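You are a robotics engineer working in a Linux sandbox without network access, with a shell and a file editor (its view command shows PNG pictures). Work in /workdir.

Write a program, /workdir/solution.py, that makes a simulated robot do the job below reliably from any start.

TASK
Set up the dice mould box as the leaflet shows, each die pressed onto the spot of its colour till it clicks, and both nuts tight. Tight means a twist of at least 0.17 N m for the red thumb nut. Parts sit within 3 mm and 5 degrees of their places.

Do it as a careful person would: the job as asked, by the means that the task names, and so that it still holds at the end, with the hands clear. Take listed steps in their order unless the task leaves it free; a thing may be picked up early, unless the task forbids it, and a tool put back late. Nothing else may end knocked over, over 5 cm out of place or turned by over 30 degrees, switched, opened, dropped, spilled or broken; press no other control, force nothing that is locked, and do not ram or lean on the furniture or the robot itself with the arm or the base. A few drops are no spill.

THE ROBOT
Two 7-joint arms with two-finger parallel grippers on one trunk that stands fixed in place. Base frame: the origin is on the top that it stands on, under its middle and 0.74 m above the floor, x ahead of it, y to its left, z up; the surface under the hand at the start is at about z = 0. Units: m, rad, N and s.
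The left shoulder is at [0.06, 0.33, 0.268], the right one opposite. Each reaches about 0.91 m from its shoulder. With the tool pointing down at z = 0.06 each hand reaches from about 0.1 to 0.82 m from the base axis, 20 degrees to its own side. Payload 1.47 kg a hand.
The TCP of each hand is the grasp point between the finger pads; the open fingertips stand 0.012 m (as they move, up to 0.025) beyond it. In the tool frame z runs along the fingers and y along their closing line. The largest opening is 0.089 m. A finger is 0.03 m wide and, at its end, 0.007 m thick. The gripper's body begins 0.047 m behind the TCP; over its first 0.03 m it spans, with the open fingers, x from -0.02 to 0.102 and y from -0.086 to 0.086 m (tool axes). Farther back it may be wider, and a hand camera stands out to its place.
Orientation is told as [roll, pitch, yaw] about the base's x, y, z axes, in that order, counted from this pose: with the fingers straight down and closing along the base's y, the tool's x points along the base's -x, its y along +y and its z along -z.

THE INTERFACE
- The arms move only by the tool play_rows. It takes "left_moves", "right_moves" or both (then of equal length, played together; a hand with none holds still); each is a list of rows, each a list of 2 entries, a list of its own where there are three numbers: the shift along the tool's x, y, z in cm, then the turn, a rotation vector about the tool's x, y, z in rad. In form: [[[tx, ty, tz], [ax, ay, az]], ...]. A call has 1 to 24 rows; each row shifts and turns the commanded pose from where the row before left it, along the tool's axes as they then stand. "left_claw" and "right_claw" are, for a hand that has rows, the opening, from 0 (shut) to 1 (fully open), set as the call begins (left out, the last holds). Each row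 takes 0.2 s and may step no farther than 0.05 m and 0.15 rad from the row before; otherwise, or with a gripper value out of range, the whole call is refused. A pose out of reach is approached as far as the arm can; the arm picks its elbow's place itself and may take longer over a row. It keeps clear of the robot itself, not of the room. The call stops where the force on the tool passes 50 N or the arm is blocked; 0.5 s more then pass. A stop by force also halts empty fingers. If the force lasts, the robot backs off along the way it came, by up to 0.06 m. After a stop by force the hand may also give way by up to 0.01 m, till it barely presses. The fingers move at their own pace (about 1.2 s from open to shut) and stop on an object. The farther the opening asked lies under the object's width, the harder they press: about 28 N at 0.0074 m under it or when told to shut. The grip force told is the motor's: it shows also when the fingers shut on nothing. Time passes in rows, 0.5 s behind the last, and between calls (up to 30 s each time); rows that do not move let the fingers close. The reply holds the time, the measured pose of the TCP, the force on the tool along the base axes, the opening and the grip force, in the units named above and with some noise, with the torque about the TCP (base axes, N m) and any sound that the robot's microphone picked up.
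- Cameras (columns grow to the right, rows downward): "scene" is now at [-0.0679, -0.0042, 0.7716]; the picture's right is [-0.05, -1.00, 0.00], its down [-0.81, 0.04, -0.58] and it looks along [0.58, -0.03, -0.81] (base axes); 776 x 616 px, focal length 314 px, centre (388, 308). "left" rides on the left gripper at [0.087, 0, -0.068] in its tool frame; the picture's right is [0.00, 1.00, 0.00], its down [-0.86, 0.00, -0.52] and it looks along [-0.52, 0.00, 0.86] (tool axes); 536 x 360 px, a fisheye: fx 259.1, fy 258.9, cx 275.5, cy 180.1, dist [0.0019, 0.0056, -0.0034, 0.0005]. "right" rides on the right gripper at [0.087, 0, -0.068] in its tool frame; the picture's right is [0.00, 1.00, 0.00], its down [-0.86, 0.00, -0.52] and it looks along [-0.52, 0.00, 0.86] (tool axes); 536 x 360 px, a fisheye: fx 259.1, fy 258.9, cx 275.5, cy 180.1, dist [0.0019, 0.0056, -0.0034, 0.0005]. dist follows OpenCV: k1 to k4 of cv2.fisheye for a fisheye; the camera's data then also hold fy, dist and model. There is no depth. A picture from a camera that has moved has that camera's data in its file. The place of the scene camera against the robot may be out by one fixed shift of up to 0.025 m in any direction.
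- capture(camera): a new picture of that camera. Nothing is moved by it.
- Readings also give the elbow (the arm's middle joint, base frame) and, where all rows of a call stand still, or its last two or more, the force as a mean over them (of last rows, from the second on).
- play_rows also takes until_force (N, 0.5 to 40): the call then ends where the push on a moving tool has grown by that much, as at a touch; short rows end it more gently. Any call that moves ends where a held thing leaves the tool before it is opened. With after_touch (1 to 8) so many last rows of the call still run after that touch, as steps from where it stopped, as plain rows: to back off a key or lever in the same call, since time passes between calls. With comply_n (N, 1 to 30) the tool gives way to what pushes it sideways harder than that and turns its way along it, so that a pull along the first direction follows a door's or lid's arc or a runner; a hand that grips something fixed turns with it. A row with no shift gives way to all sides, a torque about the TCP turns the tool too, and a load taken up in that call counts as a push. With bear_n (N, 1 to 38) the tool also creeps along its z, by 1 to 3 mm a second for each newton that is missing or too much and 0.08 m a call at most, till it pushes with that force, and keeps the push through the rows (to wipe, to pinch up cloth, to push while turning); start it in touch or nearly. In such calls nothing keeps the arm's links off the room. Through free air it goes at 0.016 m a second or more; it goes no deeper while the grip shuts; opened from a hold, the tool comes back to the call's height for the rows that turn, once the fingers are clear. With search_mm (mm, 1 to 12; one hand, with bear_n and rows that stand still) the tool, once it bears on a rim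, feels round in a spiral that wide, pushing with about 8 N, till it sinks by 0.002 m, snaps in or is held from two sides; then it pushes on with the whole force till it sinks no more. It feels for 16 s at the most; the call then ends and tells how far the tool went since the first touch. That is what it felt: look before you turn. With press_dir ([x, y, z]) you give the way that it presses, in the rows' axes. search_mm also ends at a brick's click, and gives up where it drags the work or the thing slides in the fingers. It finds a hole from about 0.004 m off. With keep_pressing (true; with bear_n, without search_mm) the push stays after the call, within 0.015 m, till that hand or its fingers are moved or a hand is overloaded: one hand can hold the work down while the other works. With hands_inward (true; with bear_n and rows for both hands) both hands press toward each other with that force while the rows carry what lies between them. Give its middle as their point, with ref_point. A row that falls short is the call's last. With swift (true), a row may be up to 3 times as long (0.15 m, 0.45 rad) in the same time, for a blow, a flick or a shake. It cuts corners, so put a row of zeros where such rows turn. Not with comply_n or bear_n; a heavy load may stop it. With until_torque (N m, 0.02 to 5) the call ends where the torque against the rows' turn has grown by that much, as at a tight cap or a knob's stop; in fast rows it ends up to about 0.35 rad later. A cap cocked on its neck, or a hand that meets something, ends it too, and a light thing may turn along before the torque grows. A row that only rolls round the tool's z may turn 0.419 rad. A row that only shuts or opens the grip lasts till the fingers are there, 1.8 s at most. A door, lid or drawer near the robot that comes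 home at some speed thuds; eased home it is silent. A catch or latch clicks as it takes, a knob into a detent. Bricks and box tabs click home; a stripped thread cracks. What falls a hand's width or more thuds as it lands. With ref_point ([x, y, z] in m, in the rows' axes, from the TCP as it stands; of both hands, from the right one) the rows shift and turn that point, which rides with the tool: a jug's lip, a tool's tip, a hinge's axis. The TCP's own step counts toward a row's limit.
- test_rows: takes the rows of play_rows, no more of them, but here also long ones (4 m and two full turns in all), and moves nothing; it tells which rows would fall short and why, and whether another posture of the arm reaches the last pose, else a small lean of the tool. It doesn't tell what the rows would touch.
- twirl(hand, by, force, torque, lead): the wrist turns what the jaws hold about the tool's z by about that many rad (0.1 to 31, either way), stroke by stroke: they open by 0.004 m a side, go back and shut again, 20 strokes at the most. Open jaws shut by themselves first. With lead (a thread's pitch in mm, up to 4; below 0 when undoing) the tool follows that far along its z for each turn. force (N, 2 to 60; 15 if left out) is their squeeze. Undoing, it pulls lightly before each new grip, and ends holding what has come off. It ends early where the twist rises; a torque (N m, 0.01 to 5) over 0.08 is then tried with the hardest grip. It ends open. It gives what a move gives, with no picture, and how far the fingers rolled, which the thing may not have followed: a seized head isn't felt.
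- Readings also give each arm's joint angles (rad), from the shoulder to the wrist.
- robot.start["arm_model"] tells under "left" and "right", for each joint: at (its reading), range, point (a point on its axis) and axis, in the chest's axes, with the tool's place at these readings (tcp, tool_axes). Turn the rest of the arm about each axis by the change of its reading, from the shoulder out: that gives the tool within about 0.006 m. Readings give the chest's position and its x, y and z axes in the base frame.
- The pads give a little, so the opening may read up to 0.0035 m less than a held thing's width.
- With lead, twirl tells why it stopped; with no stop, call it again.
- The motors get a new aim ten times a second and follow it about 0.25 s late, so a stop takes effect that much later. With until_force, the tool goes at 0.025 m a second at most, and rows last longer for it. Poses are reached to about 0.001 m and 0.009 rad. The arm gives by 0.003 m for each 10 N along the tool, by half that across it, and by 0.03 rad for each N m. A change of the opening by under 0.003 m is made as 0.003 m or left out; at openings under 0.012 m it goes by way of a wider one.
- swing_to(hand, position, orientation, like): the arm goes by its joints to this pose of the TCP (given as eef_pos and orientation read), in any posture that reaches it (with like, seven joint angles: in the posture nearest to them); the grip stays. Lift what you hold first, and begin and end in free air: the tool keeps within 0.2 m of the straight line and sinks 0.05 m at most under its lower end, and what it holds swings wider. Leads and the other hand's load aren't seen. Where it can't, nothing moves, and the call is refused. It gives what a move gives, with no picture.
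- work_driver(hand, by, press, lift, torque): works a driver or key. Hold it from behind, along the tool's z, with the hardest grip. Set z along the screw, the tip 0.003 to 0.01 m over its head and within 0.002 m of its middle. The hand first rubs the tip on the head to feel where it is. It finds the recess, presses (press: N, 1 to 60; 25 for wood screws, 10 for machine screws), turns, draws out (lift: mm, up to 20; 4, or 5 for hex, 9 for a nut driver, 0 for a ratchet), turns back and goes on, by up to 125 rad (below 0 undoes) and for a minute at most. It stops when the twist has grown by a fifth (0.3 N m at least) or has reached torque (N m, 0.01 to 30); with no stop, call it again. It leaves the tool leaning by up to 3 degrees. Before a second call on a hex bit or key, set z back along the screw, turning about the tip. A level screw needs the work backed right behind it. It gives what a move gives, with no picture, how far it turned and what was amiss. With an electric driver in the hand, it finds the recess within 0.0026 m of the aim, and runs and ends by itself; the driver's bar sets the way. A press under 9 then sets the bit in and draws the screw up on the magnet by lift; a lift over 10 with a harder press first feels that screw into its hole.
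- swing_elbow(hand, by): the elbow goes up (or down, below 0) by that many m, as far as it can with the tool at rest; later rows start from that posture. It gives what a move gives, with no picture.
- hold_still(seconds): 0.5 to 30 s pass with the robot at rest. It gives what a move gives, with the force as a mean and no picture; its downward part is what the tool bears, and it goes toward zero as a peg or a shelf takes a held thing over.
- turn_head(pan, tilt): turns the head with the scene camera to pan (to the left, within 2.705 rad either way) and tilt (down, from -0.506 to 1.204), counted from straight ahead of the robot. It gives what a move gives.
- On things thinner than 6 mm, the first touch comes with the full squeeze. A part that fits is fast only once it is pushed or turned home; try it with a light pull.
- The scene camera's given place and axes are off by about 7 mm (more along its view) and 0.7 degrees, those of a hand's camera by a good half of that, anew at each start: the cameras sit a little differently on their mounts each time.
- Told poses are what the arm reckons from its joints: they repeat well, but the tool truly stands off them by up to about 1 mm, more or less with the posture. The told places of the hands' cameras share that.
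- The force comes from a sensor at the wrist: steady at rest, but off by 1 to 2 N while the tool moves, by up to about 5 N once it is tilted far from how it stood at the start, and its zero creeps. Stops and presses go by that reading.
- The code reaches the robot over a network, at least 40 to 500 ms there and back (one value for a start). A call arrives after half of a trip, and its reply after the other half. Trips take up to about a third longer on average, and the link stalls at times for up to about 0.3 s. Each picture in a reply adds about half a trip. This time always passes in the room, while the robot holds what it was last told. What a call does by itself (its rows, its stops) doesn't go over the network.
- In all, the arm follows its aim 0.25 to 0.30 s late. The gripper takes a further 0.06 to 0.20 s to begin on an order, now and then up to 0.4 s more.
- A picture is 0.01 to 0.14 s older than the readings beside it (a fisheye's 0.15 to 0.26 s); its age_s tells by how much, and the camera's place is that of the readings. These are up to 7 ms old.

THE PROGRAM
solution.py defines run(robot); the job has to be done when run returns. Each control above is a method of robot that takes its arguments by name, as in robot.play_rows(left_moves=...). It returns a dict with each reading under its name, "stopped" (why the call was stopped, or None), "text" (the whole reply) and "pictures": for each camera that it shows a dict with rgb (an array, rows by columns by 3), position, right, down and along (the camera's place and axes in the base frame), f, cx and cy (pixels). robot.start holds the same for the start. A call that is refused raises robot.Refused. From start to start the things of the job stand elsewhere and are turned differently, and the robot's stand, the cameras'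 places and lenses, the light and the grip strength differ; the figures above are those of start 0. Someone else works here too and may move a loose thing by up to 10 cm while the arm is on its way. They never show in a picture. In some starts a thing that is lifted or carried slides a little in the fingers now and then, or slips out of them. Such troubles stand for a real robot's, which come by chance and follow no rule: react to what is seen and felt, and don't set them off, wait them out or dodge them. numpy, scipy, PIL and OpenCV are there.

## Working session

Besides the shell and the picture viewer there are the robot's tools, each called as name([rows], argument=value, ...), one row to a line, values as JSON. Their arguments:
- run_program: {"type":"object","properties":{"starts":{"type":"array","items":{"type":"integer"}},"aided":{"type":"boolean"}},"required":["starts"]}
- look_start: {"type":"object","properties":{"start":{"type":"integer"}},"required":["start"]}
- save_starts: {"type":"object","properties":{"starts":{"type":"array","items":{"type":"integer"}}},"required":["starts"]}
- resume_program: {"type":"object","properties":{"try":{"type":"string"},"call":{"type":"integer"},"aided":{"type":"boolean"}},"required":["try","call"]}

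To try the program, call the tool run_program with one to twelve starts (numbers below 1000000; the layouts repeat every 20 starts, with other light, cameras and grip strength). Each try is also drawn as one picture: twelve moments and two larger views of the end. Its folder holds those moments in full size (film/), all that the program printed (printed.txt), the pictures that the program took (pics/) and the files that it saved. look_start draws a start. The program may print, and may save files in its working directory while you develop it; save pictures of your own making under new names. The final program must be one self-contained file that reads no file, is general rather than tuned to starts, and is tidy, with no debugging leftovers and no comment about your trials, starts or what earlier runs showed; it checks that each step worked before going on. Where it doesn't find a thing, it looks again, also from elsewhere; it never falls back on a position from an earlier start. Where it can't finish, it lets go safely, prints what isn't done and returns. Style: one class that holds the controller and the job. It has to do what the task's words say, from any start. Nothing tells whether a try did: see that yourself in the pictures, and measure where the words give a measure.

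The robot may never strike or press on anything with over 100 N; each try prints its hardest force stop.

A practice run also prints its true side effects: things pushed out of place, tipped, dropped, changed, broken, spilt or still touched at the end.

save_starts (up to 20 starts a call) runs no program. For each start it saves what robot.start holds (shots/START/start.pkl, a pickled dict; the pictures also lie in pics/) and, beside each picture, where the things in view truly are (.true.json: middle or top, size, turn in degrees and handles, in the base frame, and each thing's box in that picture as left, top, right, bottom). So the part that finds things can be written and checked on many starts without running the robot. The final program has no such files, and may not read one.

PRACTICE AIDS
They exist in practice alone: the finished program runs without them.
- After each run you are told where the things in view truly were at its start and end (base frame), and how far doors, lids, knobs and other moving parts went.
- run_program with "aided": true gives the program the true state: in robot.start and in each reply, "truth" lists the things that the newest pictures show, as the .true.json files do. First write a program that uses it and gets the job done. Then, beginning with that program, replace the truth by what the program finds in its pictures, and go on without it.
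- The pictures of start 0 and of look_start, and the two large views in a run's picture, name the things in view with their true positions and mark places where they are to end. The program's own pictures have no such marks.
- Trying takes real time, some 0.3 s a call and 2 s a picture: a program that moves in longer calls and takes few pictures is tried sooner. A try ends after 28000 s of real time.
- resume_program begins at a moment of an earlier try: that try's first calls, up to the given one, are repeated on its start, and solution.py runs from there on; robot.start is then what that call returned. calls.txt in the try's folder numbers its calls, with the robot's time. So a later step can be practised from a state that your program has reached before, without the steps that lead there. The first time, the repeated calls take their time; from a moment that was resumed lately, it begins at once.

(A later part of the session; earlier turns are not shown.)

run_program(starts=[145,146,147,148,149])

```text
start 145: the program ran to its end; ended at 1732 s after 968 calls; force stops 0; side effects: none; picture: runs/054_start145/film.png
truly, at the start (base frame, m): mould base middle [0.528, -0.033, 0.044], turned -15.0 degrees; grooved post middle [0.358, 0.024, 0.029], turned -33.0 degrees; grooved post middle [0.431, 0.348, 0.029], turned -70.0 degrees; grooved post middle [0.63, 0.317, 0.029], turned 59.0 degrees; grooved post middle [0.428, 0.169, 0.029], turned -105.0 degrees; long acrylic wall middle [0.515, 0.191, 0.03], turned 90.0 degrees; long acrylic wall middle [0.571, 0.191, 0.03], turned 90.0 degrees; short acrylic wall middle [0.515, 0.326, 0.03], turned 90.0 degrees; short acrylic wall middle [0.571, 0.326, 0.03], turned 90.0 degrees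; clamp frame middle [0.326, -0.319, 0.005], turned 11.0 degrees; red four-sided die middle [0.421, -0.168, 0.006], turned 4.0 degrees; orange six-sided die middle [0.53, -0.245, 0.01], turned 35.0 degrees; yellow eight-sided die middle [0.339, -0.118, 0.009], turned -33.0 degrees; green ten-sided die middle [0.633, -0.28, 0.01], turned -176.0 degrees; pink percentile die middle [0.495, -0.17, 0.01], turned -95.0 degrees; blue twelve-sided die middle [0.629, -0.436, 0.01], turned -83.0 degrees
truly, at the end (base frame, m): mould base middle [0.519, -0.032, 0.044], turned -15.0 degrees; grooved post middle [0.604, -0.008, 0.036], turned -15.0 degrees; grooved post middle [0.459, 0.031, 0.035], turned 164.0 degrees; grooved post middle [0.435, -0.056, 0.035], turned 74.0 degrees; grooved post middle [0.58, -0.095, 0.035], turned -105.0 degrees; long acrylic wall middle [0.532, 0.011, 0.039], turned 165.0 degrees; long acrylic wall middle [0.508, -0.075, 0.039], turned 165.0 degrees; short acrylic wall middle [0.592, -0.052, 0.039], turned 74.0 degrees; short acrylic wall middle [0.448, -0.012, 0.039], turned 75.0 degrees; clamp frame middle [0.519, -0.032, 0.069], turned -16.0 degrees; red four-sided die middle [0.478, -0.001, 0.03], turned -69.0 degrees; orange six-sided die middle [0.508, -0.01, 0.035], turned 101.0 degrees; yellow eight-sided die middle [0.539, -0.019, 0.033], turned 102.0 degrees; green ten-sided die middle [0.57, -0.027, 0.033], turned 173.0 degrees; pink percentile die middle [0.482, -0.038, 0.033], turned -173.0 degrees; blue twelve-sided die middle [0.515, -0.047, 0.033], turned 111.0 degrees
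Done.

start 146: the program ran to its end; ended at 1578 s after 881 calls; force stops 0; side effects: none; picture: runs/054_start146/film.png
truly, at the start (base frame, m): mould base middle [0.499, -0.043, 0.044], turned 90.0 degrees; grooved post middle [0.615, 0.089, 0.029], turned -156.0 degrees; grooved post middle [0.596, 0.15, 0.029], turned 165.0 degrees; grooved post middle [0.652, 0.267, 0.029], turned -140.0 degrees; grooved post middle [0.598, 0.29, 0.029], turned 176.0 degrees; long acrylic wall middle [0.459, 0.221, 0.03], turned 86.0 degrees; long acrylic wall middle [0.515, 0.218, 0.03], turned 86.0 degrees; short acrylic wall middle [0.467, 0.356, 0.03], turned 86.0 degrees; short acrylic wall middle [0.523, 0.352, 0.03], turned 86.0 degrees; clamp frame middle [0.427, -0.304, 0.005], turned 91.0 degrees; red four-sided die middle [0.599, -0.199, 0.006], turned -137.0 degrees; orange six-sided die middle [0.627, -0.431, 0.01], turned 8.0 degrees; yellow eight-sided die middle [0.628, -0.254, 0.009], turned 30.0 degrees; green ten-sided die middle [0.579, -0.347, 0.01], turned -31.0 degrees; pink percentile die middle [0.543, -0.516, 0.01], turned -8.0 degrees; blue twelve-sided die middle [0.377, -0.125, 0.01], turned 111.0 degrees
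truly, at the end (base frame, m): mould base middle [0.492, -0.04, 0.044], turned 89.0 degrees; grooved post middle [0.449, 0.036, 0.035], turned -91.0 degrees; grooved post middle [0.539, 0.034, 0.036], turned 179.0 degrees; grooved post middle [0.536, -0.116, 0.035], turned -91.0 degrees; grooved post middle [0.446, -0.114, 0.035], turned 89.0 degrees; long acrylic wall middle [0.538, -0.042, 0.039], turned 89.0 degrees; long acrylic wall middle [0.448, -0.039, 0.039], turned 89.0 degrees; short acrylic wall middle [0.491, -0.115, 0.039], turned -1.0 degrees; short acrylic wall middle [0.495, 0.034, 0.039], turned 179.0 degrees; clamp frame middle [0.493, -0.039, 0.069], turned -91.0 degrees; red four-sided die middle [0.475, -0.088, 0.03], turned -140.0 degrees; orange six-sided die middle [0.474, -0.056, 0.035], turned 102.0 degrees; yellow eight-sided die middle [0.475, -0.024, 0.033], turned -154.0 degrees; green ten-sided die middle [0.475, 0.008, 0.033], turned -143.0 degrees; pink percentile die middle [0.508, -0.074, 0.033], turned -112.0 degrees; blue twelve-sided die middle [0.508, -0.04, 0.033], turned 31.0 degrees
Done.

start 147: the program ran to its end; ended at 2034 s after 1087 calls; force stops 0; side effects: none; picture: runs/054_start147/film.png
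truly, at the start (base frame, m): mould base middle [0.48, 0.001, 0.044], turned 95.0 degrees; grooved post middle [0.629, 0.385, 0.029], turned 26.0 degrees; grooved post middle [0.345, 0.398, 0.029], turned 124.0 degrees; grooved post middle [0.323, 0.156, 0.029], turned -86.0 degrees; grooved post middle [0.392, 0.276, 0.029], turned -61.0 degrees; long acrylic wall middle [0.473, 0.244, 0.03], turned 95.0 degrees; long acrylic wall middle [0.529, 0.248, 0.03], turned 95.0 degrees; short acrylic wall middle [0.462, 0.378, 0.03], turned 95.0 degrees; short acrylic wall middle [0.518, 0.383, 0.03], turned 95.0 degrees; clamp frame middle [0.5, -0.386, 0.005], turned -169.0 degrees; red four-sided die middle [0.419, -0.239, 0.006], turned -17.0 degrees; orange six-sided die middle [0.333, -0.166, 0.01], turned 34.0 degrees; yellow eight-sided die middle [0.479, -0.161, 0.009], turned 82.0 degrees; green ten-sided die middle [0.592, -0.172, 0.01], turned 69.0 degrees; pink percentile die middle [0.617, -0.006, 0.01], turned -75.0 degrees; blue twelve-sided die middle [0.62, -0.091, 0.01], turned 102.0 degrees
truly, at the end (base frame, m): mould base middle [0.472, -0.002, 0.044], turned 98.0 degrees; grooved post middle [0.438, -0.082, 0.036], turned -83.0 degrees; grooved post middle [0.418, 0.067, 0.036], turned 98.0 degrees; grooved post middle [0.507, 0.078, 0.035], turned -82.0 degrees; grooved post middle [0.527, -0.07, 0.035], turned -82.0 degrees; long acrylic wall middle [0.427, -0.008, 0.039], turned 98.0 degrees; long acrylic wall middle [0.517, 0.004, 0.039], turned 98.0 degrees; short acrylic wall middle [0.483, -0.076, 0.039], turned 8.0 degrees; short acrylic wall middle [0.463, 0.073, 0.039], turned -173.0 degrees; clamp frame middle [0.473, -0.002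, 0.069], turned -82.0 degrees; red four-sided die middle [0.462, -0.052, 0.03], turned -131.0 degrees; orange six-sided die middle [0.456, -0.02, 0.035], turned 65.0 degrees; yellow eight-sided die middle [0.452, 0.011, 0.033], turned -131.0 degrees; green ten-sided die middle [0.448, 0.043, 0.033], turned 126.0 degrees; pink percentile die middle [0.493, -0.034, 0.033], turned -88.0 degrees; blue twelve-sided die middle [0.488, 0.0, 0.033], turned 73.0 degrees
Setback: the green part sits askew in the fingers
Setback: the fingers met something
Done.

start 148: the program ran to its end; ended at 1905 s after 1087 calls; force stops 0; side effects: none; picture: runs/054_start148/film.png
truly, at the start (base frame, m): mould base middle [0.438, 0.02, 0.044], turned 176.0 degrees; grooved post middle [0.261, 0.4, 0.029], turned -171.0 degrees; grooved post middle [0.6, 0.56, 0.029], turned -173.0 degrees; grooved post middle [0.355, 0.185, 0.029], turned -159.0 degrees; grooved post middle [0.646, 0.492, 0.029], turned -59.0 degrees; long acrylic wall middle [0.451, 0.323, 0.03], turned 109.0 degrees; long acrylic wall middle [0.504, 0.341, 0.03], turned 109.0 degrees; short acrylic wall middle [0.407, 0.451, 0.03], turned 109.0 degrees; short acrylic wall middle [0.46, 0.469, 0.03], turned 109.0 degrees; clamp frame middle [0.404, -0.22, 0.005], turned 102.0 degrees; red four-sided die middle [0.52, -0.134, 0.006], turned -140.0 degrees; orange six-sided die middle [0.516, 0.134, 0.01], turned -91.0 degrees; yellow eight-sided die middle [0.558, -0.393, 0.009], turned 179.0 degrees; green ten-sided die middle [0.574, -0.128, 0.01], turned -3.0 degrees; pink percentile die middle [0.652, -0.172, 0.01], turned -89.0 degrees; blue twelve-sided die middle [0.608,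 -0.005, 0.01], turned 153.0 degrees
truly, at the end (base frame, m): mould base middle [0.431, 0.022, 0.044], turned 176.0 degrees; grooved post middle [0.509, 0.062, 0.035], turned 176.0 degrees; grooved post middle [0.36, 0.072, 0.035], turned 176.0 degrees; grooved post middle [0.353, -0.017, 0.035], turned 176.0 degrees; grooved post middle [0.503, -0.028, 0.035], turned -94.0 degrees; long acrylic wall middle [0.428, -0.023, 0.039], turned 176.0 degrees; long acrylic wall middle [0.435, 0.067, 0.039], turned 176.0 degrees; short acrylic wall middle [0.356, 0.027, 0.039], turned 86.0 degrees; short acrylic wall middle [0.506, 0.016, 0.039], turned 86.0 degrees; clamp frame middle [0.431, 0.022, 0.069], turned -4.0 degrees; red four-sided die middle [0.478, 0.003, 0.03], turned -55.0 degrees; orange six-sided die middle [0.446, 0.003, 0.035], turned 8.0 degrees; yellow eight-sided die middle [0.414, 0.006, 0.033], turned -67.0 degrees; green ten-sided die middle [0.382, 0.008, 0.033], turned -163.0 degrees; pink percentile die middle [0.466, 0.036, 0.033], turned -103.0 degrees; blue twelve-sided die middle [0.432, 0.038, 0.033], turned 58.0 degrees
Setback: stopped in row 2 (left hand): the held thing left the tool; the commanded pose is now the measured one
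Setback: stopped in row 3 (left hand): the held thing left the tool; the commanded pose is now the measured one
Setback: the fingers met something
Done.

start 149: the program ran to its end; ended at 1915 s after 1175 calls; force stops 0; side effects: none; picture: runs/054_start149/film.png
truly, at the start (base frame, m): mould base middle [0.575, -0.031, 0.044], turned 87.0 degrees; grooved post middle [0.431, 0.034, 0.029], turned -149.0 degrees; grooved post middle [0.604, 0.142, 0.029], turned -176.0 degrees; grooved post middle [0.269, 0.277, 0.029], turned 18.0 degrees; grooved post middle [0.475, -0.009, 0.029], turned 101.0 degrees; long acrylic wall middle [0.471, 0.243, 0.03], turned 84.0 degrees; long acrylic wall middle [0.527, 0.237, 0.03], turned 84.0 degrees; short acrylic wall middle [0.485, 0.377, 0.03], turned 84.0 degrees; short acrylic wall middle [0.54, 0.371, 0.03], turned 84.0 degrees; clamp frame middle [0.471, -0.394, 0.005], turned 177.0 degrees; red four-sided die middle [0.535, -0.533, 0.006], turned -120.0 degrees; orange six-sided die middle [0.479, -0.203, 0.01], turned 132.0 degrees; yellow eight-sided die middle [0.549, -0.208, 0.009], turned 24.0 degrees; green ten-sided die middle [0.424, -0.51, 0.01], turned -17.0 degrees; pink percentile die middle [0.397, -0.116, 0.01], turned -64.0 degrees; blue twelve-sided die middle [0.332, -0.001, 0.01], turned -151.0 degrees
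truly, at the end (base frame, m): mould base middle [0.562, -0.029, 0.044], turned 87.0 degrees; grooved post middle [0.522, 0.049, 0.036], turned -94.0 degrees; grooved post middle [0.512, -0.101, 0.035], turned 176.0 degrees; grooved post middle [0.602, -0.107, 0.035], turned -4.0 degrees; grooved post middle [0.611, 0.043, 0.035], turned 86.0 degrees; long acrylic wall middle [0.517, -0.026, 0.039], turned -94.0 degrees; long acrylic wall middle [0.607, -0.032, 0.039], turned 87.0 degrees; short acrylic wall middle [0.557, -0.104, 0.039], turned 177.0 degrees; short acrylic wall middle [0.567, 0.046, 0.039], turned 177.0 degrees; clamp frame middle [0.563, -0.028, 0.069], turned -94.0 degrees; red four-sided die middle [0.543, -0.076, 0.03], turned -143.0 degrees; orange six-sided die middle [0.543, -0.044, 0.035], turned 39.0 degrees; yellow eight-sided die middle [0.545, -0.012, 0.033], turned 112.0 degrees; green ten-sided die middle [0.547, 0.02, 0.033], turned -149.0 degrees; pink percentile die middle [0.576, -0.064, 0.033], turned 171.0 degrees; blue twelve-sided die middle [0.578, -0.03, 0.033], turned 68.0 degrees
Setback: the fingers did not get the purple part
Setback: stopped in row 6 (right hand): the held thing left the tool; the commanded pose is now the measured one
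Setback: stopped in row 5 (left hand): the held thing left the tool; the commanded pose is now the measured one
Done.
```

```bash
cd /workdir && cat tmp/fin.py && python tmp/fin.py 053 054 && python -c "
import cv2;print(cv2.imread('/workdir/tmp/a.png').shape)"
```

```text
import sys,glob,cv2,numpy as np,os
L=[]
for d in [d for p in sys.argv[1:] for d in sorted(glob.glob(f'/workdir/runs/{p}_start*'))]:
    P=sorted(glob.glob(d+'/pics/*.png'),key=lambda f:int(os.path.basename(f).split('_')[0]))
    for f in P[-2:]:
        im=cv2.resize(cv2.imread(f)[0:330,30:510],None,fx=.66,fy=.66,interpolation=cv2.INTER_AREA)
        cv2.putText(im,d.split('start')[1],(3,14),0,.5,(0,0,255),2);L.append(im)
L+=[L[0]*0]*(-len(L)%4)
cv2.imwrite('/workdir/tmp/a.png',np.vstack([np.hstack(L[i:i+4]) for i in range(0,len(L),4)]))
(1090, 1268, 3)
```

View /workdir/tmp/a.png

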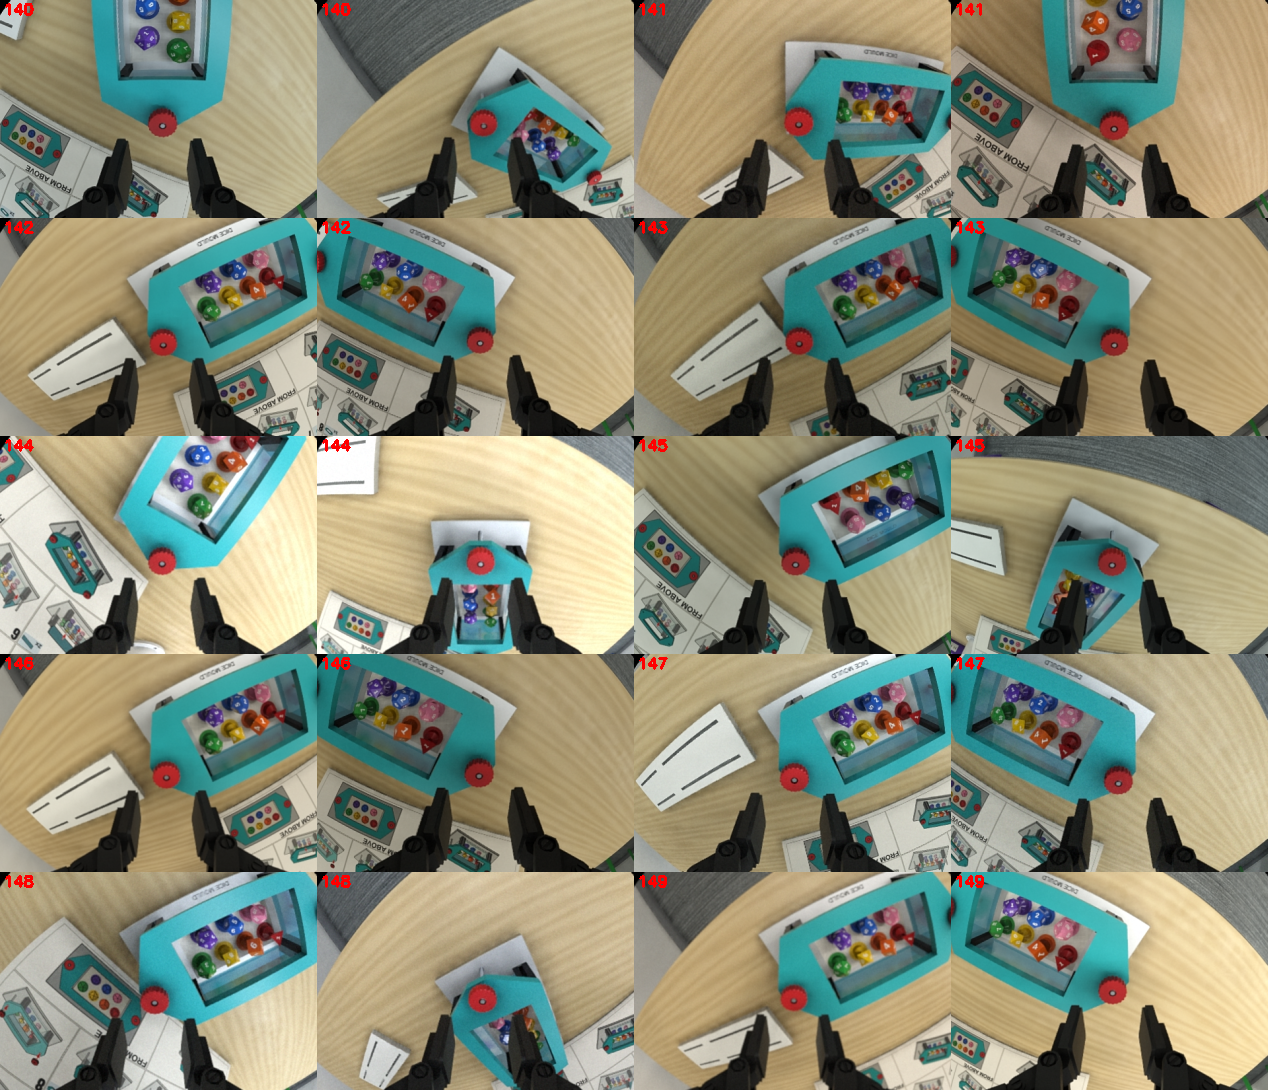

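run_program(starts=[150,151,152,153,154])

```text
start 150: the program ran to its end; ended at 1662 s after 942 calls; force stops 0; side effects: none; picture: runs/055_start150/film.png
truly, at the start (base frame, m): mould base middle [0.513, -0.025, 0.044], turned 86.0 degrees; grooved post middle [0.632, 0.48, 0.029], turned 66.0 degrees; grooved post middle [0.365, 0.475, 0.029], turned -120.0 degrees; grooved post middle [0.587, 0.225, 0.029], turned 88.0 degrees; grooved post middle [0.647, 0.044, 0.029], turned -47.0 degrees; long acrylic wall middle [0.454, 0.246, 0.03], turned 91.0 degrees; long acrylic wall middle [0.51, 0.246, 0.03], turned 91.0 degrees; short acrylic wall middle [0.452, 0.381, 0.03], turned 91.0 degrees; short acrylic wall middle [0.508, 0.381, 0.03], turned 91.0 degrees; clamp frame middle [0.254, -0.3, 0.005], turned -167.0 degrees; red four-sided die middle [0.356, -0.098, 0.006], turned 83.0 degrees; orange six-sided die middle [0.599, -0.218, 0.01], turned -162.0 degrees; yellow eight-sided die middle [0.351, 0.014, 0.009], turned -56.0 degrees; green ten-sided die middle [0.624, -0.427, 0.01], turned 76.0 degrees; pink percentile die middle [0.318, -0.044, 0.01], turned -95.0 degrees; blue twelve-sided die middle [0.622, -0.026, 0.01], turned 40.0 degrees
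truly, at the end (base frame, m): mould base middle [0.501, -0.026, 0.044], turned 83.0 degrees; grooved post middle [0.448, -0.095, 0.035], turned 83.0 degrees; grooved post middle [0.466, 0.054, 0.036], turned 173.0 degrees; grooved post middle [0.555, 0.043, 0.035], turned 83.0 degrees; grooved post middle [0.537, -0.106, 0.035], turned -7.0 degrees; long acrylic wall middle [0.457, -0.021, 0.039], turned -97.0 degrees; long acrylic wall middle [0.546, -0.031, 0.039], turned 83.0 degrees; short acrylic wall middle [0.493, -0.1, 0.039], turned -7.0 degrees; short acrylic wall middle [0.511, 0.048, 0.039], turned 173.0 degrees; clamp frame middle [0.502, -0.026, 0.069], turned -97.0 degrees; red four-sided die middle [0.479, -0.071, 0.03], turned -87.0 degrees; orange six-sided die middle [0.481, -0.04, 0.035], turned 96.0 degrees; yellow eight-sided die middle [0.485, -0.008, 0.033], turned -161.0 degrees; green ten-sided die middle [0.489, 0.024, 0.033], turned -151.0 degrees; pink percentile die middle [0.513, -0.062, 0.033], turned -132.0 degrees; blue twelve-sided die middle [0.517, -0.028, 0.033], turned 86.0 degrees
Setback: the post part is not where it was
Done.

start 151: the program ran to its end; ended at 1824 s after 994 calls; force stops 0; side effects: none; picture: runs/055_start151/film.png
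truly, at the start (base frame, m): mould base middle [0.552, -0.134, 0.044], turned -35.0 degrees; grooved post middle [0.353, 0.013, 0.029], turned 111.0 degrees; grooved post middle [0.361, 0.072, 0.029], turned 137.0 degrees; grooved post middle [0.542, 0.367, 0.029], turned 22.0 degrees; grooved post middle [0.572, 0.262, 0.029], turned 5.0 degrees; long acrylic wall middle [0.452, 0.15, 0.03], turned 90.0 degrees; long acrylic wall middle [0.508, 0.15, 0.03], turned 90.0 degrees; short acrylic wall middle [0.452, 0.285, 0.03], turned 90.0 degrees; short acrylic wall middle [0.508, 0.285, 0.03], turned 90.0 degrees; clamp frame middle [0.43, -0.39, 0.005], turned 90.0 degrees; red four-sided die middle [0.366, -0.15, 0.006], turned -11.0 degrees; orange six-sided die middle [0.62, -0.49, 0.01], turned -73.0 degrees; yellow eight-sided die middle [0.609, -0.33, 0.009], turned -127.0 degrees; green ten-sided die middle [0.459, -0.557, 0.01], turned -41.0 degrees; pink percentile die middle [0.248, -0.319, 0.01], turned -79.0 degrees; blue twelve-sided die middle [0.328, -0.231, 0.01], turned 129.0 degrees
truly, at the end (base frame, m): mould base middle [0.548, -0.133, 0.044], turned -35.0 degrees; grooved post middle [0.636, -0.14, 0.035], turned 55.0 degrees; grooved post middle [0.584, -0.213, 0.035], turned 145.0 degrees; grooved post middle [0.513, -0.054, 0.035], turned -125.0 degrees; grooved post middle [0.461, -0.127, 0.035], turned 55.0 degrees; long acrylic wall middle [0.575, -0.097, 0.039], turned 145.0 degrees; long acrylic wall middle [0.522, -0.17, 0.039], turned 145.0 degrees; short acrylic wall middle [0.611, -0.176, 0.039], turned 55.0 degrees; short acrylic wall middle [0.487, -0.091, 0.039], turned -125.0 degrees; clamp frame middle [0.548, -0.133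, 0.069], turned 145.0 degrees; red four-sided die middle [0.52, -0.093, 0.03], turned 155.0 degrees; orange six-sided die middle [0.546, -0.109, 0.035], turned -144.0 degrees; yellow eight-sided die middle [0.572, -0.128, 0.033], turned -98.0 degrees; green ten-sided die middle [0.598, -0.146, 0.033], turned -164.0 degrees; pink percentile die middle [0.511, -0.127, 0.033], turned -179.0 degrees; blue twelve-sided die middle [0.539, -0.146, 0.033], turned -31.0 degrees
Done.

start 152: the program ran to its end; ended at 1543 s after 930 calls; force stops 0; side effects: none; picture: runs/055_start152/film.png
truly, at the start (base frame, m): mould base middle [0.436, 0.062, 0.044], turned 1.0 degrees; grooved post middle [0.598, 0.275, 0.029], turned -43.0 degrees; grooved post middle [0.574, -0.071, 0.029], turned 48.0 degrees; grooved post middle [0.659, 0.107, 0.029], turned 176.0 degrees; grooved post middle [0.575, 0.352, 0.029], turned 139.0 degrees; long acrylic wall middle [0.452, 0.239, 0.03], turned 100.0 degrees; long acrylic wall middle [0.507, 0.248, 0.03], turned 100.0 degrees; short acrylic wall middle [0.429, 0.372, 0.03], turned 100.0 degrees; short acrylic wall middle [0.484, 0.381, 0.03], turned 100.0 degrees; clamp frame middle [0.46, -0.184, 0.005], turned -86.0 degrees; red four-sided die middle [0.645, -0.065, 0.006], turned -30.0 degrees; orange six-sided die middle [0.593, 0.173, 0.01], turned 66.0 degrees; yellow eight-sided die middle [0.353, -0.271, 0.009], turned -24.0 degrees; green ten-sided die middle [0.642, -0.223, 0.01], turned 36.0 degrees; pink percentile die middle [0.677, -0.332, 0.01], turned 15.0 degrees; blue twelve-sided die middle [0.596, -0.402, 0.01], turned 43.0 degrees
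truly, at the end (base frame, m): mould base middle [0.435, 0.063, 0.044], turned 1.0 degrees; grooved post middle [0.509, 0.109, 0.035], turned -89.0 degrees; grooved post middle [0.36, 0.017, 0.035], turned 1.0 degrees; grooved post middle [0.359, 0.106, 0.035], turned -179.0 degrees; grooved post middle [0.511, 0.019, 0.036], turned -179.0 degrees; long acrylic wall middle [0.435, 0.107, 0.039], turned -179.0 degrees; long acrylic wall middle [0.436, 0.018, 0.039], turned -179.0 degrees; short acrylic wall middle [0.509, 0.064, 0.039], turned 91.0 degrees; short acrylic wall middle [0.36, 0.061, 0.039], turned 91.0 degrees; clamp frame middle [0.435, 0.063, 0.069], turned -179.0 degrees; orange six-sided die middle [0.418, 0.081, 0.035], turned 28.0 degrees; yellow eight-sided die middle [0.45, 0.081, 0.033], turned -62.0 degrees; green ten-sided die middle [0.482, 0.082, 0.033], turned -158.0 degrees; pink percentile die middle [0.401, 0.046, 0.033], turned -112.0 degrees; blue twelve-sided die middle [0.435, 0.047, 0.033], turned -176.0 degrees; purple twenty-sided die middle [0.469, 0.048, 0.034], turned 128.0 degrees
Setback: the fingers met something
Done.

start 153: the program ran to its end; ended at 2089 s after 961 calls; force stops 0; side effects: none; picture: runs/055_start153/film.png
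truly, at the start (base frame, m): mould base middle [0.535, 0.074, 0.044], turned 88.0 degrees; grooved post middle [0.287, 0.279, 0.029], turned 136.0 degrees; grooved post middle [0.604, 0.416, 0.029], turned -36.0 degrees; grooved post middle [0.645, 0.081, 0.029], turned -84.0 degrees; grooved post middle [0.619, 0.581, 0.029], turned 154.0 degrees; long acrylic wall middle [0.382, 0.375, 0.03], turned 92.0 degrees; long acrylic wall middle [0.438, 0.377, 0.03], turned 92.0 degrees; short acrylic wall middle [0.378, 0.51, 0.03], turned 92.0 degrees; short acrylic wall middle [0.434, 0.512, 0.03], turned 92.0 degrees; clamp frame middle [0.398, -0.228, 0.005], turned 90.0 degrees; red four-sided die middle [0.651, -0.329, 0.006], turned -115.0 degrees; orange six-sided die middle [0.639, -0.096, 0.01], turned 142.0 degrees; yellow eight-sided die middle [0.528, -0.258, 0.009], turned 115.0 degrees; green ten-sided die middle [0.491, -0.108, 0.01], turned -77.0 degrees; pink percentile die middle [0.592, -0.257, 0.01], turned 131.0 degrees; blue twelve-sided die middle [0.405, -0.051, 0.01], turned -142.0 degrees
truly, at the end (base frame, m): mould base middle [0.528, 0.073, 0.044], turned 89.0 degrees; grooved post middle [0.482, -0.001, 0.036], turned 179.0 degrees; grooved post middle [0.485, 0.149, 0.036], turned 0.0 degrees; grooved post middle [0.572, -0.003, 0.035], turned -91.0 degrees; grooved post middle [0.575, 0.147, 0.035], turned 179.0 degrees; long acrylic wall middle [0.573, 0.072, 0.039], turned 89.0 degrees; long acrylic wall middle [0.483, 0.074, 0.039], turned -91.0 degrees; short acrylic wall middle [0.528, -0.002, 0.039], turned -1.0 degrees; short acrylic wall middle [0.531, 0.148, 0.039], turned 179.0 degrees; clamp frame middle [0.529,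 0.074, 0.069], turned -91.0 degrees; red four-sided die middle [0.51, 0.024, 0.03], turned 156.0 degrees; orange six-sided die middle [0.51, 0.058, 0.035], turned 55.0 degrees; yellow eight-sided die middle [0.511, 0.09, 0.033], turned -139.0 degrees; green ten-sided die middle [0.511, 0.122, 0.033], turned -174.0 degrees; pink percentile die middle [0.544, 0.039, 0.033], turned 142.0 degrees; blue twelve-sided die middle [0.544, 0.073, 0.033], turned 62.0 degrees
Setback: no post part is in reach
Done.

start 154: the program ran to its end; ended at 2251 s after 1032 calls; force stops 0; side effects: none; picture: runs/055_start154/film.png
truly, at the start (base frame, m): mould base middle [0.495, 0.087, 0.044], turned -120.0 degrees; grooved post middle [0.649, 0.404, 0.029], turned -160.0 degrees; grooved post middle [0.394, 0.272, 0.029], turned 149.0 degrees; grooved post middle [0.609, 0.261, 0.029], turned 52.0 degrees; grooved post middle [0.338, 0.36, 0.029], turned 179.0 degrees; long acrylic wall middle [0.452, 0.35, 0.03], turned 90.0 degrees; long acrylic wall middle [0.508, 0.35, 0.03], turned 90.0 degrees; short acrylic wall middle [0.452, 0.485, 0.03], turned 90.0 degrees; short acrylic wall middle [0.508, 0.485, 0.03], turned 90.0 degrees; clamp frame middle [0.43, -0.19, 0.005], turned 90.0 degrees; red four-sided die middle [0.548, -0.368, 0.006], turned -43.0 degrees; orange six-sided die middle [0.653, -0.024, 0.01], turned 10.0 degrees; yellow eight-sided die middle [0.54, -0.099, 0.009], turned 29.0 degrees; green ten-sided die middle [0.621, -0.203, 0.01], turned 172.0 degrees; pink percentile die middle [0.646, 0.061, 0.01], turned 107.0 degrees; blue twelve-sided die middle [0.348, -0.129, 0.01], turned -179.0 degrees
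truly, at the end (base frame, m): mould base middle [0.488, 0.09, 0.044], turned -121.0 degrees; grooved post middle [0.489, 0.178, 0.035], turned 149.0 degrees; grooved post middle [0.488, 0.002, 0.035], turned 149.0 degrees; grooved post middle [0.411, 0.049, 0.036], turned 59.0 degrees; grooved post middle [0.566, 0.131, 0.035], turned 149.0 degrees; long acrylic wall middle [0.45, 0.114, 0.039], turned 59.0 degrees; long acrylic wall middle [0.528, 0.067, 0.039], turned -121.0 degrees; short acrylic wall middle [0.45, 0.025, 0.039], turned -31.0 degrees; short acrylic wall middle [0.526, 0.155, 0.039], turned 149.0 degrees; clamp frame middle [0.488, 0.091, 0.069], turned -121.0 degrees; red four-sided die middle [0.527, 0.122, 0.03], turned 65.0 degrees; orange six-sided die middle [0.512, 0.094, 0.035], turned 176.0 degrees; yellow eight-sided die middle [0.495, 0.067, 0.033], turned -5.0 degrees; green ten-sided die middle [0.479, 0.04, 0.033], turned -98.0 degrees; pink percentile die middle [0.492, 0.127, 0.033], turned 171.0 degrees; blue twelve-sided die middle [0.474, 0.098, 0.033], turned -115.0 degrees
Setback: stopped in row 2 (left hand): the held thing left the tool; the commanded pose is now the measured one
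Setback: stopped in row 4 (left hand): the held thing left the tool; the commanded pose is now the measured one
Done.
```

```bash
cd /workdir && md5sum solution.py old/final_b.py && ls runs | tail -8
```

```text
0350803bfda541ad56cc9b4961f77578  solution.py
0350803bfda541ad56cc9b4961f77578  old/final_b.py
054_start147
054_start148
054_start149
055_start150
055_start151
055_start152
055_start153
055_start154
```

run_program(starts=[155,156,157,278,159])

```text
start 155: the program ran to its end; ended at 1674 s after 915 calls; force stops 0; side effects: none; picture: runs/056_start155/film.png
truly, at the start (base frame, m): mould base middle [0.5, 0.0, 0.044], turned 90.0 degrees; grooved post middle [0.63, -0.055, 0.029], turned 47.0 degrees; grooved post middle [0.254, 0.365, 0.029], turned 123.0 degrees; grooved post middle [0.592, 0.324, 0.029], turned -85.0 degrees; grooved post middle [0.361, 0.084, 0.029], turned 57.0 degrees; long acrylic wall middle [0.441, 0.269, 0.03], turned 90.0 degrees; long acrylic wall middle [0.497, 0.268, 0.03], turned 90.0 degrees; short acrylic wall middle [0.442, 0.404, 0.03], turned 90.0 degrees; short acrylic wall middle [0.498, 0.403, 0.03], turned 90.0 degrees; clamp frame middle [0.372, -0.334, 0.005], turned -166.0 degrees; red four-sided die middle [0.368, -0.125, 0.006], turned 13.0 degrees; orange six-sided die middle [0.629, 0.058, 0.01], turned 106.0 degrees; yellow eight-sided die middle [0.62, -0.39, 0.009], turned 61.0 degrees; green ten-sided die middle [0.597, -0.267, 0.01], turned 152.0 degrees; pink percentile die middle [0.663, -0.149, 0.01], turned 5.0 degrees; blue twelve-sided die middle [0.599, -0.171, 0.01], turned 113.0 degrees
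truly, at the end (base frame, m): mould base middle [0.494, 0.0, 0.044], turned 89.0 degrees; grooved post middle [0.54, 0.074, 0.035], turned 89.0 degrees; grooved post middle [0.538, -0.076, 0.035], turned 0.0 degrees; grooved post middle [0.448, -0.075, 0.035], turned 180.0 degrees; grooved post middle [0.45, 0.076, 0.035], turned 180.0 degrees; long acrylic wall middle [0.449, 0.001, 0.039], turned -91.0 degrees; long acrylic wall middle [0.54, -0.001, 0.039], turned 89.0 degrees; short acrylic wall middle [0.494, -0.075, 0.039], turned -1.0 degrees; short acrylic wall middle [0.496, 0.075, 0.039], turned 179.0 degrees; clamp frame middle [0.495, 0.001, 0.069], turned -91.0 degrees; red four-sided die middle [0.477, -0.048, 0.03], turned -149.0 degrees; orange six-sided die middle [0.476, -0.016, 0.035], turned 103.0 degrees; yellow eight-sided die middle [0.476, 0.016, 0.033], turned -138.0 degrees; green ten-sided die middle [0.477, 0.048, 0.033], turned -172.0 degrees; pink percentile die middle [0.51, -0.034, 0.033], turned 158.0 degrees; blue twelve-sided die middle [0.51, 0.0, 0.033], turned 33.0 degrees
Done.

start 156: the program ran to its end; ended at 1947 s after 1182 calls; force stops 0; side effects: none; picture: runs/056_start156/film.png
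truly, at the start (base frame, m): mould base middle [0.529, -0.044, 0.044], turned -7.0 degrees; grooved post middle [0.404, 0.154, 0.029], turned -103.0 degrees; grooved post middle [0.322, 0.041, 0.029], turned 41.0 degrees; grooved post middle [0.579, 0.311, 0.029], turned 15.0 degrees; grooved post middle [0.362, 0.307, 0.029], turned 31.0 degrees; long acrylic wall middle [0.452, 0.2, 0.03], turned 90.0 degrees; long acrylic wall middle [0.508, 0.2, 0.03], turned 90.0 degrees; short acrylic wall middle [0.452, 0.335, 0.03], turned 90.0 degrees; short acrylic wall middle [0.508, 0.335, 0.03], turned 90.0 degrees; clamp frame middle [0.45, -0.274, 0.005], turned 96.0 degrees; red four-sided die middle [0.479, -0.434, 0.006], turned 179.0 degrees; orange six-sided die middle [0.602, -0.352, 0.01], turned 54.0 degrees; yellow eight-sided die middle [0.657, -0.377, 0.009], turned -165.0 degrees; green ten-sided die middle [0.582, -0.169, 0.01], turned -7.0 degrees; pink percentile die middle [0.614, -0.489, 0.01], turned 144.0 degrees; blue twelve-sided die middle [0.335, -0.108, 0.01], turned 118.0 degrees
truly, at the end (base frame, m): mould base middle [0.523, -0.041, 0.044], turned -6.0 degrees; grooved post middle [0.453, 0.012, 0.035], turned -96.0 degrees; grooved post middle [0.602, -0.004, 0.036], turned -6.0 degrees; grooved post middle [0.593, -0.094, 0.035], turned 84.0 degrees; grooved post middle [0.444, -0.078, 0.035], turned -6.0 degrees; long acrylic wall middle [0.529, 0.004, 0.039], turned 174.0 degrees; long acrylic wall middle [0.519, -0.085, 0.039], turned 174.0 degrees; short acrylic wall middle [0.448, -0.033, 0.039], turned -96.0 degrees; short acrylic wall middle [0.598, -0.05, 0.039], turned 84.0 degrees; clamp frame middle [0.524, -0.041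, 0.069], turned 174.0 degrees; red four-sided die middle [0.476, -0.016, 0.03], turned 2.0 degrees; orange six-sided die middle [0.509, -0.021, 0.035], turned 111.0 degrees; yellow eight-sided die middle [0.541, -0.025, 0.033], turned -69.0 degrees; green ten-sided die middle [0.573, -0.028, 0.033], turned -162.0 degrees; pink percentile die middle [0.488, -0.053, 0.033], turned -118.0 degrees; blue twelve-sided die middle [0.521, -0.057, 0.033], turned 120.0 degrees
Setback: the fingers met something
Setback: stopped in row 8 (left hand): the held thing left the tool; the commanded pose is now the measured one
Setback: the short wall part is not where it was
Setback: the short wall part is not where it was
Done.

start 157: the program ran to its end; ended at 1948 s after 1022 calls; force stops 0; side effects: none; picture: runs/056_start157/film.png
truly, at the start (base frame, m): mould base middle [0.497, 0.005, 0.044], turned 79.0 degrees; grooved post middle [0.377, 0.023, 0.029], turned -118.0 degrees; grooved post middle [0.408, 0.2, 0.029], turned 59.0 degrees; grooved post middle [0.634, 0.294, 0.029], turned -67.0 degrees; grooved post middle [0.417, 0.381, 0.029], turned -149.0 degrees; long acrylic wall middle [0.504, 0.253, 0.03], turned 99.0 degrees; long acrylic wall middle [0.559, 0.261, 0.03], turned 99.0 degrees; short acrylic wall middle [0.483, 0.386, 0.03], turned 99.0 degrees; short acrylic wall middle [0.538, 0.395, 0.03], turned 99.0 degrees; clamp frame middle [0.357, -0.272, 0.005], turned -178.0 degrees; red four-sided die middle [0.667, -0.094, 0.006], turned 50.0 degrees; orange six-sided die middle [0.659, -0.277, 0.01], turned -2.0 degrees; yellow eight-sided die middle [0.586, -0.462, 0.009], turned -156.0 degrees; green ten-sided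 die middle [0.6, -0.3, 0.01], turned -30.0 degrees; pink percentile die middle [0.538, -0.333, 0.01], turned 60.0 degrees; blue twelve-sided die middle [0.539, -0.192, 0.01], turned -34.0 degrees
truly, at the end (base frame, m): mould base middle [0.488, 0.006, 0.044], turned 78.0 degrees; grooved post middle [0.459, 0.089, 0.035], turned -101.0 degrees; grooved post middle [0.429, -0.058, 0.035], turned 79.0 degrees; grooved post middle [0.517, -0.077, 0.035], turned -102.0 degrees; grooved post middle [0.547, 0.071, 0.035], turned 168.0 degrees; long acrylic wall middle [0.444, 0.015, 0.039], turned 78.0 degrees; long acrylic wall middle [0.532, -0.003, 0.039], turned 78.0 degrees; short acrylic wall middle [0.504, 0.08, 0.039], turned 168.0 degrees; short acrylic wall middle [0.473, -0.067, 0.039], turned 168.0 degrees; clamp frame middle [0.488, 0.006, 0.069], turned -102.0 degrees; red four-sided die middle [0.462, -0.038, 0.03], turned -150.0 degrees; orange six-sided die middle [0.467, -0.006, 0.035], turned -149.0 degrees; yellow eight-sided die middle [0.473, 0.026, 0.033], turned -166.0 degrees; green ten-sided die middle [0.48, 0.057, 0.033], turned -157.0 degrees; pink percentile die middle [0.497, -0.03, 0.033], turned -122.0 degrees; blue twelve-sided die middle [0.504, 0.003, 0.033], turned -156.0 degrees
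Setback: the red part is not where it was
Done.

start 278: the program ran to its end; ended at 1995 s after 1008 calls; force stops 0; side effects: none; picture: runs/056_start278/film.png
truly, at the start (base frame, m): mould base middle [0.479, 0.205, 0.044], turned 157.0 degrees; grooved post middle [0.331, -0.017, 0.029], turned 85.0 degrees; grooved post middle [0.806, 0.388, 0.029], turned -164.0 degrees; grooved post middle [0.757, 0.396, 0.029], turned -40.0 degrees; grooved post middle [0.582, 0.602, 0.029], turned 45.0 degrees; long acrylic wall middle [0.602, 0.449, 0.03], turned 38.0 degrees; long acrylic wall middle [0.637, 0.405, 0.03], turned 38.0 degrees; short acrylic wall middle [0.708, 0.533, 0.03], turned 38.0 degrees; short acrylic wall middle [0.743, 0.489, 0.03], turned 38.0 degrees; clamp frame middle [0.231, 0.076, 0.005], turned 34.0 degrees; red four-sided die middle [0.149, -0.117, 0.006], turned -109.0 degrees; orange six-sided die middle [0.39, 0.376, 0.01], turned -96.0 degrees; yellow eight-sided die middle [0.292, -0.09, 0.009], turned 91.0 degrees; green ten-sided die middle [0.104, 0.233, 0.01], turned -145.0 degrees; pink percentile die middle [0.041, 0.166, 0.01], turned 110.0 degrees; blue twelve-sided die middle [0.132, -0.229, 0.01], turned 102.0 degrees
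truly, at the end (base frame, m): mould base middle [0.475, 0.196, 0.044], turned 160.0 degrees; grooved post middle [0.389, 0.18, 0.035], turned 161.0 degrees; grooved post middle [0.561, 0.213, 0.035], turned 160.0 degrees; grooved post middle [0.42, 0.264, 0.035], turned -110.0 degrees; grooved post middle [0.53, 0.128, 0.035], turned -110.0 degrees; long acrylic wall middle [0.491, 0.239, 0.039], turned -20.0 degrees; long acrylic wall middle [0.46, 0.155, 0.039], turned -20.0 degrees; short acrylic wall middle [0.546, 0.171, 0.039], turned 70.0 degrees; short acrylic wall middle [0.404, 0.223, 0.039], turned 70.0 degrees; clamp frame middle [0.475, 0.196, 0.069], turned -20.0 degrees; orange six-sided die middle [0.484, 0.174, 0.035], turned -8.0 degrees; yellow eight-sided die middle [0.454, 0.185, 0.033], turned 97.0 degrees; green ten-sided die middle [0.424, 0.196, 0.033], turned -135.0 degrees; pink percentile die middle [0.512, 0.2, 0.033], turned 107.0 degrees; blue twelve-sided die middle [0.481, 0.211, 0.033], turned 43.0 degrees; purple twenty-sided die middle [0.449, 0.223, 0.034], turned 164.0 degrees
Done.

start 159: the program ran to its end; ended at 2325 s after 1429 calls; force stops 0; side effects: none; picture: runs/056_start159/film.png
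truly, at the start (base frame, m): mould base middle [0.531, -0.145, 0.044], turned -178.0 degrees; grooved post middle [0.612, 0.114, 0.029], turned -118.0 degrees; grooved post middle [0.477, 0.424, 0.029], turned 149.0 degrees; grooved post middle [0.622, 0.168, 0.029], turned -90.0 degrees; grooved post middle [0.611, 0.268, 0.029], turned 25.0 degrees; long acrylic wall middle [0.376, 0.154, 0.03], turned 68.0 degrees; long acrylic wall middle [0.428, 0.133, 0.03], turned 68.0 degrees; short acrylic wall middle [0.427, 0.279, 0.03], turned 68.0 degrees; short acrylic wall middle [0.479, 0.258, 0.03], turned 68.0 degrees; clamp frame middle [0.291, -0.336, 0.005], turned -17.0 degrees; red four-sided die middle [0.436, 0.006, 0.006], turned -143.0 degrees; orange six-sided die middle [0.541, -0.256, 0.01], turned 67.0 degrees; yellow eight-sided die middle [0.423, -0.045, 0.009], turned -62.0 degrees; green ten-sided die middle [0.554, -0.392, 0.01], turned 41.0 degrees; pink percentile die middle [0.554, 0.055, 0.01], turned -116.0 degrees; blue twelve-sided die middle [0.623, -0.374, 0.01], turned 61.0 degrees
truly, at the end (base frame, m): mould base middle [0.52, -0.155, 0.044], turned -176.0 degrees; grooved post middle [0.449, -0.206, 0.035], turned -176.0 degrees; grooved post middle [0.442, -0.116, 0.036], turned 94.0 degrees; grooved post middle [0.592, -0.105, 0.035], turned -86.0 degrees; grooved post middle [0.598, -0.194, 0.035], turned -176.0 degrees; long acrylic wall middle [0.524, -0.199, 0.039], turned 4.0 degrees; long acrylic wall middle [0.518, -0.11, 0.039], turned 4.0 degrees; short acrylic wall middle [0.595, -0.149, 0.039], turned -86.0 degrees; clamp frame middle [0.521, -0.155, 0.069], turned 4.0 degrees; red four-sided die middle [0.571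, -0.171, 0.03], turned -152.0 degrees; orange six-sided die middle [0.537, -0.172, 0.035], turned 136.0 degrees; yellow eight-sided die middle [0.505, -0.175, 0.033], turned 121.0 degrees; pink percentile die middle [0.553, -0.137, 0.033], turned -166.0 degrees; blue twelve-sided die middle [0.519, -0.139, 0.033], turned 128.0 degrees; purple twenty-sided die middle [0.485, -0.142, 0.034], turned 56.0 degrees; red thumb nut middle [0.416, -0.163, 0.081], turned -135.0 degrees
Setback: stopped in row 6 (right hand): the held thing left the tool; the commanded pose is now the measured one
Setback: the fingers met something
Setback: stopped in row 6 (left hand): the held thing left the tool; the commanded pose is now the measured one
Setback: stopped in row 10 (right hand): the held thing left the tool; the commanded pose is now the measured one
Setback: the base is not where it was
Setback: the fingers did not get the nut part
Done.
```

```bash
cd /workdir && python tmp/fin.py 055 056 && python - <<'EOF'
import glob,cv2,os,numpy as np
P=sorted(glob.glob('/workdir/runs/056_start159/pics/*.png'),key=lambda f:int(os.path.basename(f).split('_')[0]))
print(P[-4:])
L=[cv2.imread(f) for f in P[-4:]]
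cv2.imwrite('/workdir/tmp/b.png',np.vstack([np.hstack(L[:2]),np.hstack(L[2:])]))
im=cv2.imread('/workdir/runs/056_start159/film.png');print(im.shape)
cv2.imwrite('/workdir/tmp/c.png',im[int(im.shape[0]*.58):])
EOF
```

```text
['/workdir/runs/056_start159/pics/1452_right.png', '/workdir/runs/056_start159/pics/1465_right.png', '/workdir/runs/056_start159/pics/1477_right.png', '/workdir/runs/056_start159/pics/1488_right.png']
(1000, 1280, 3)
```

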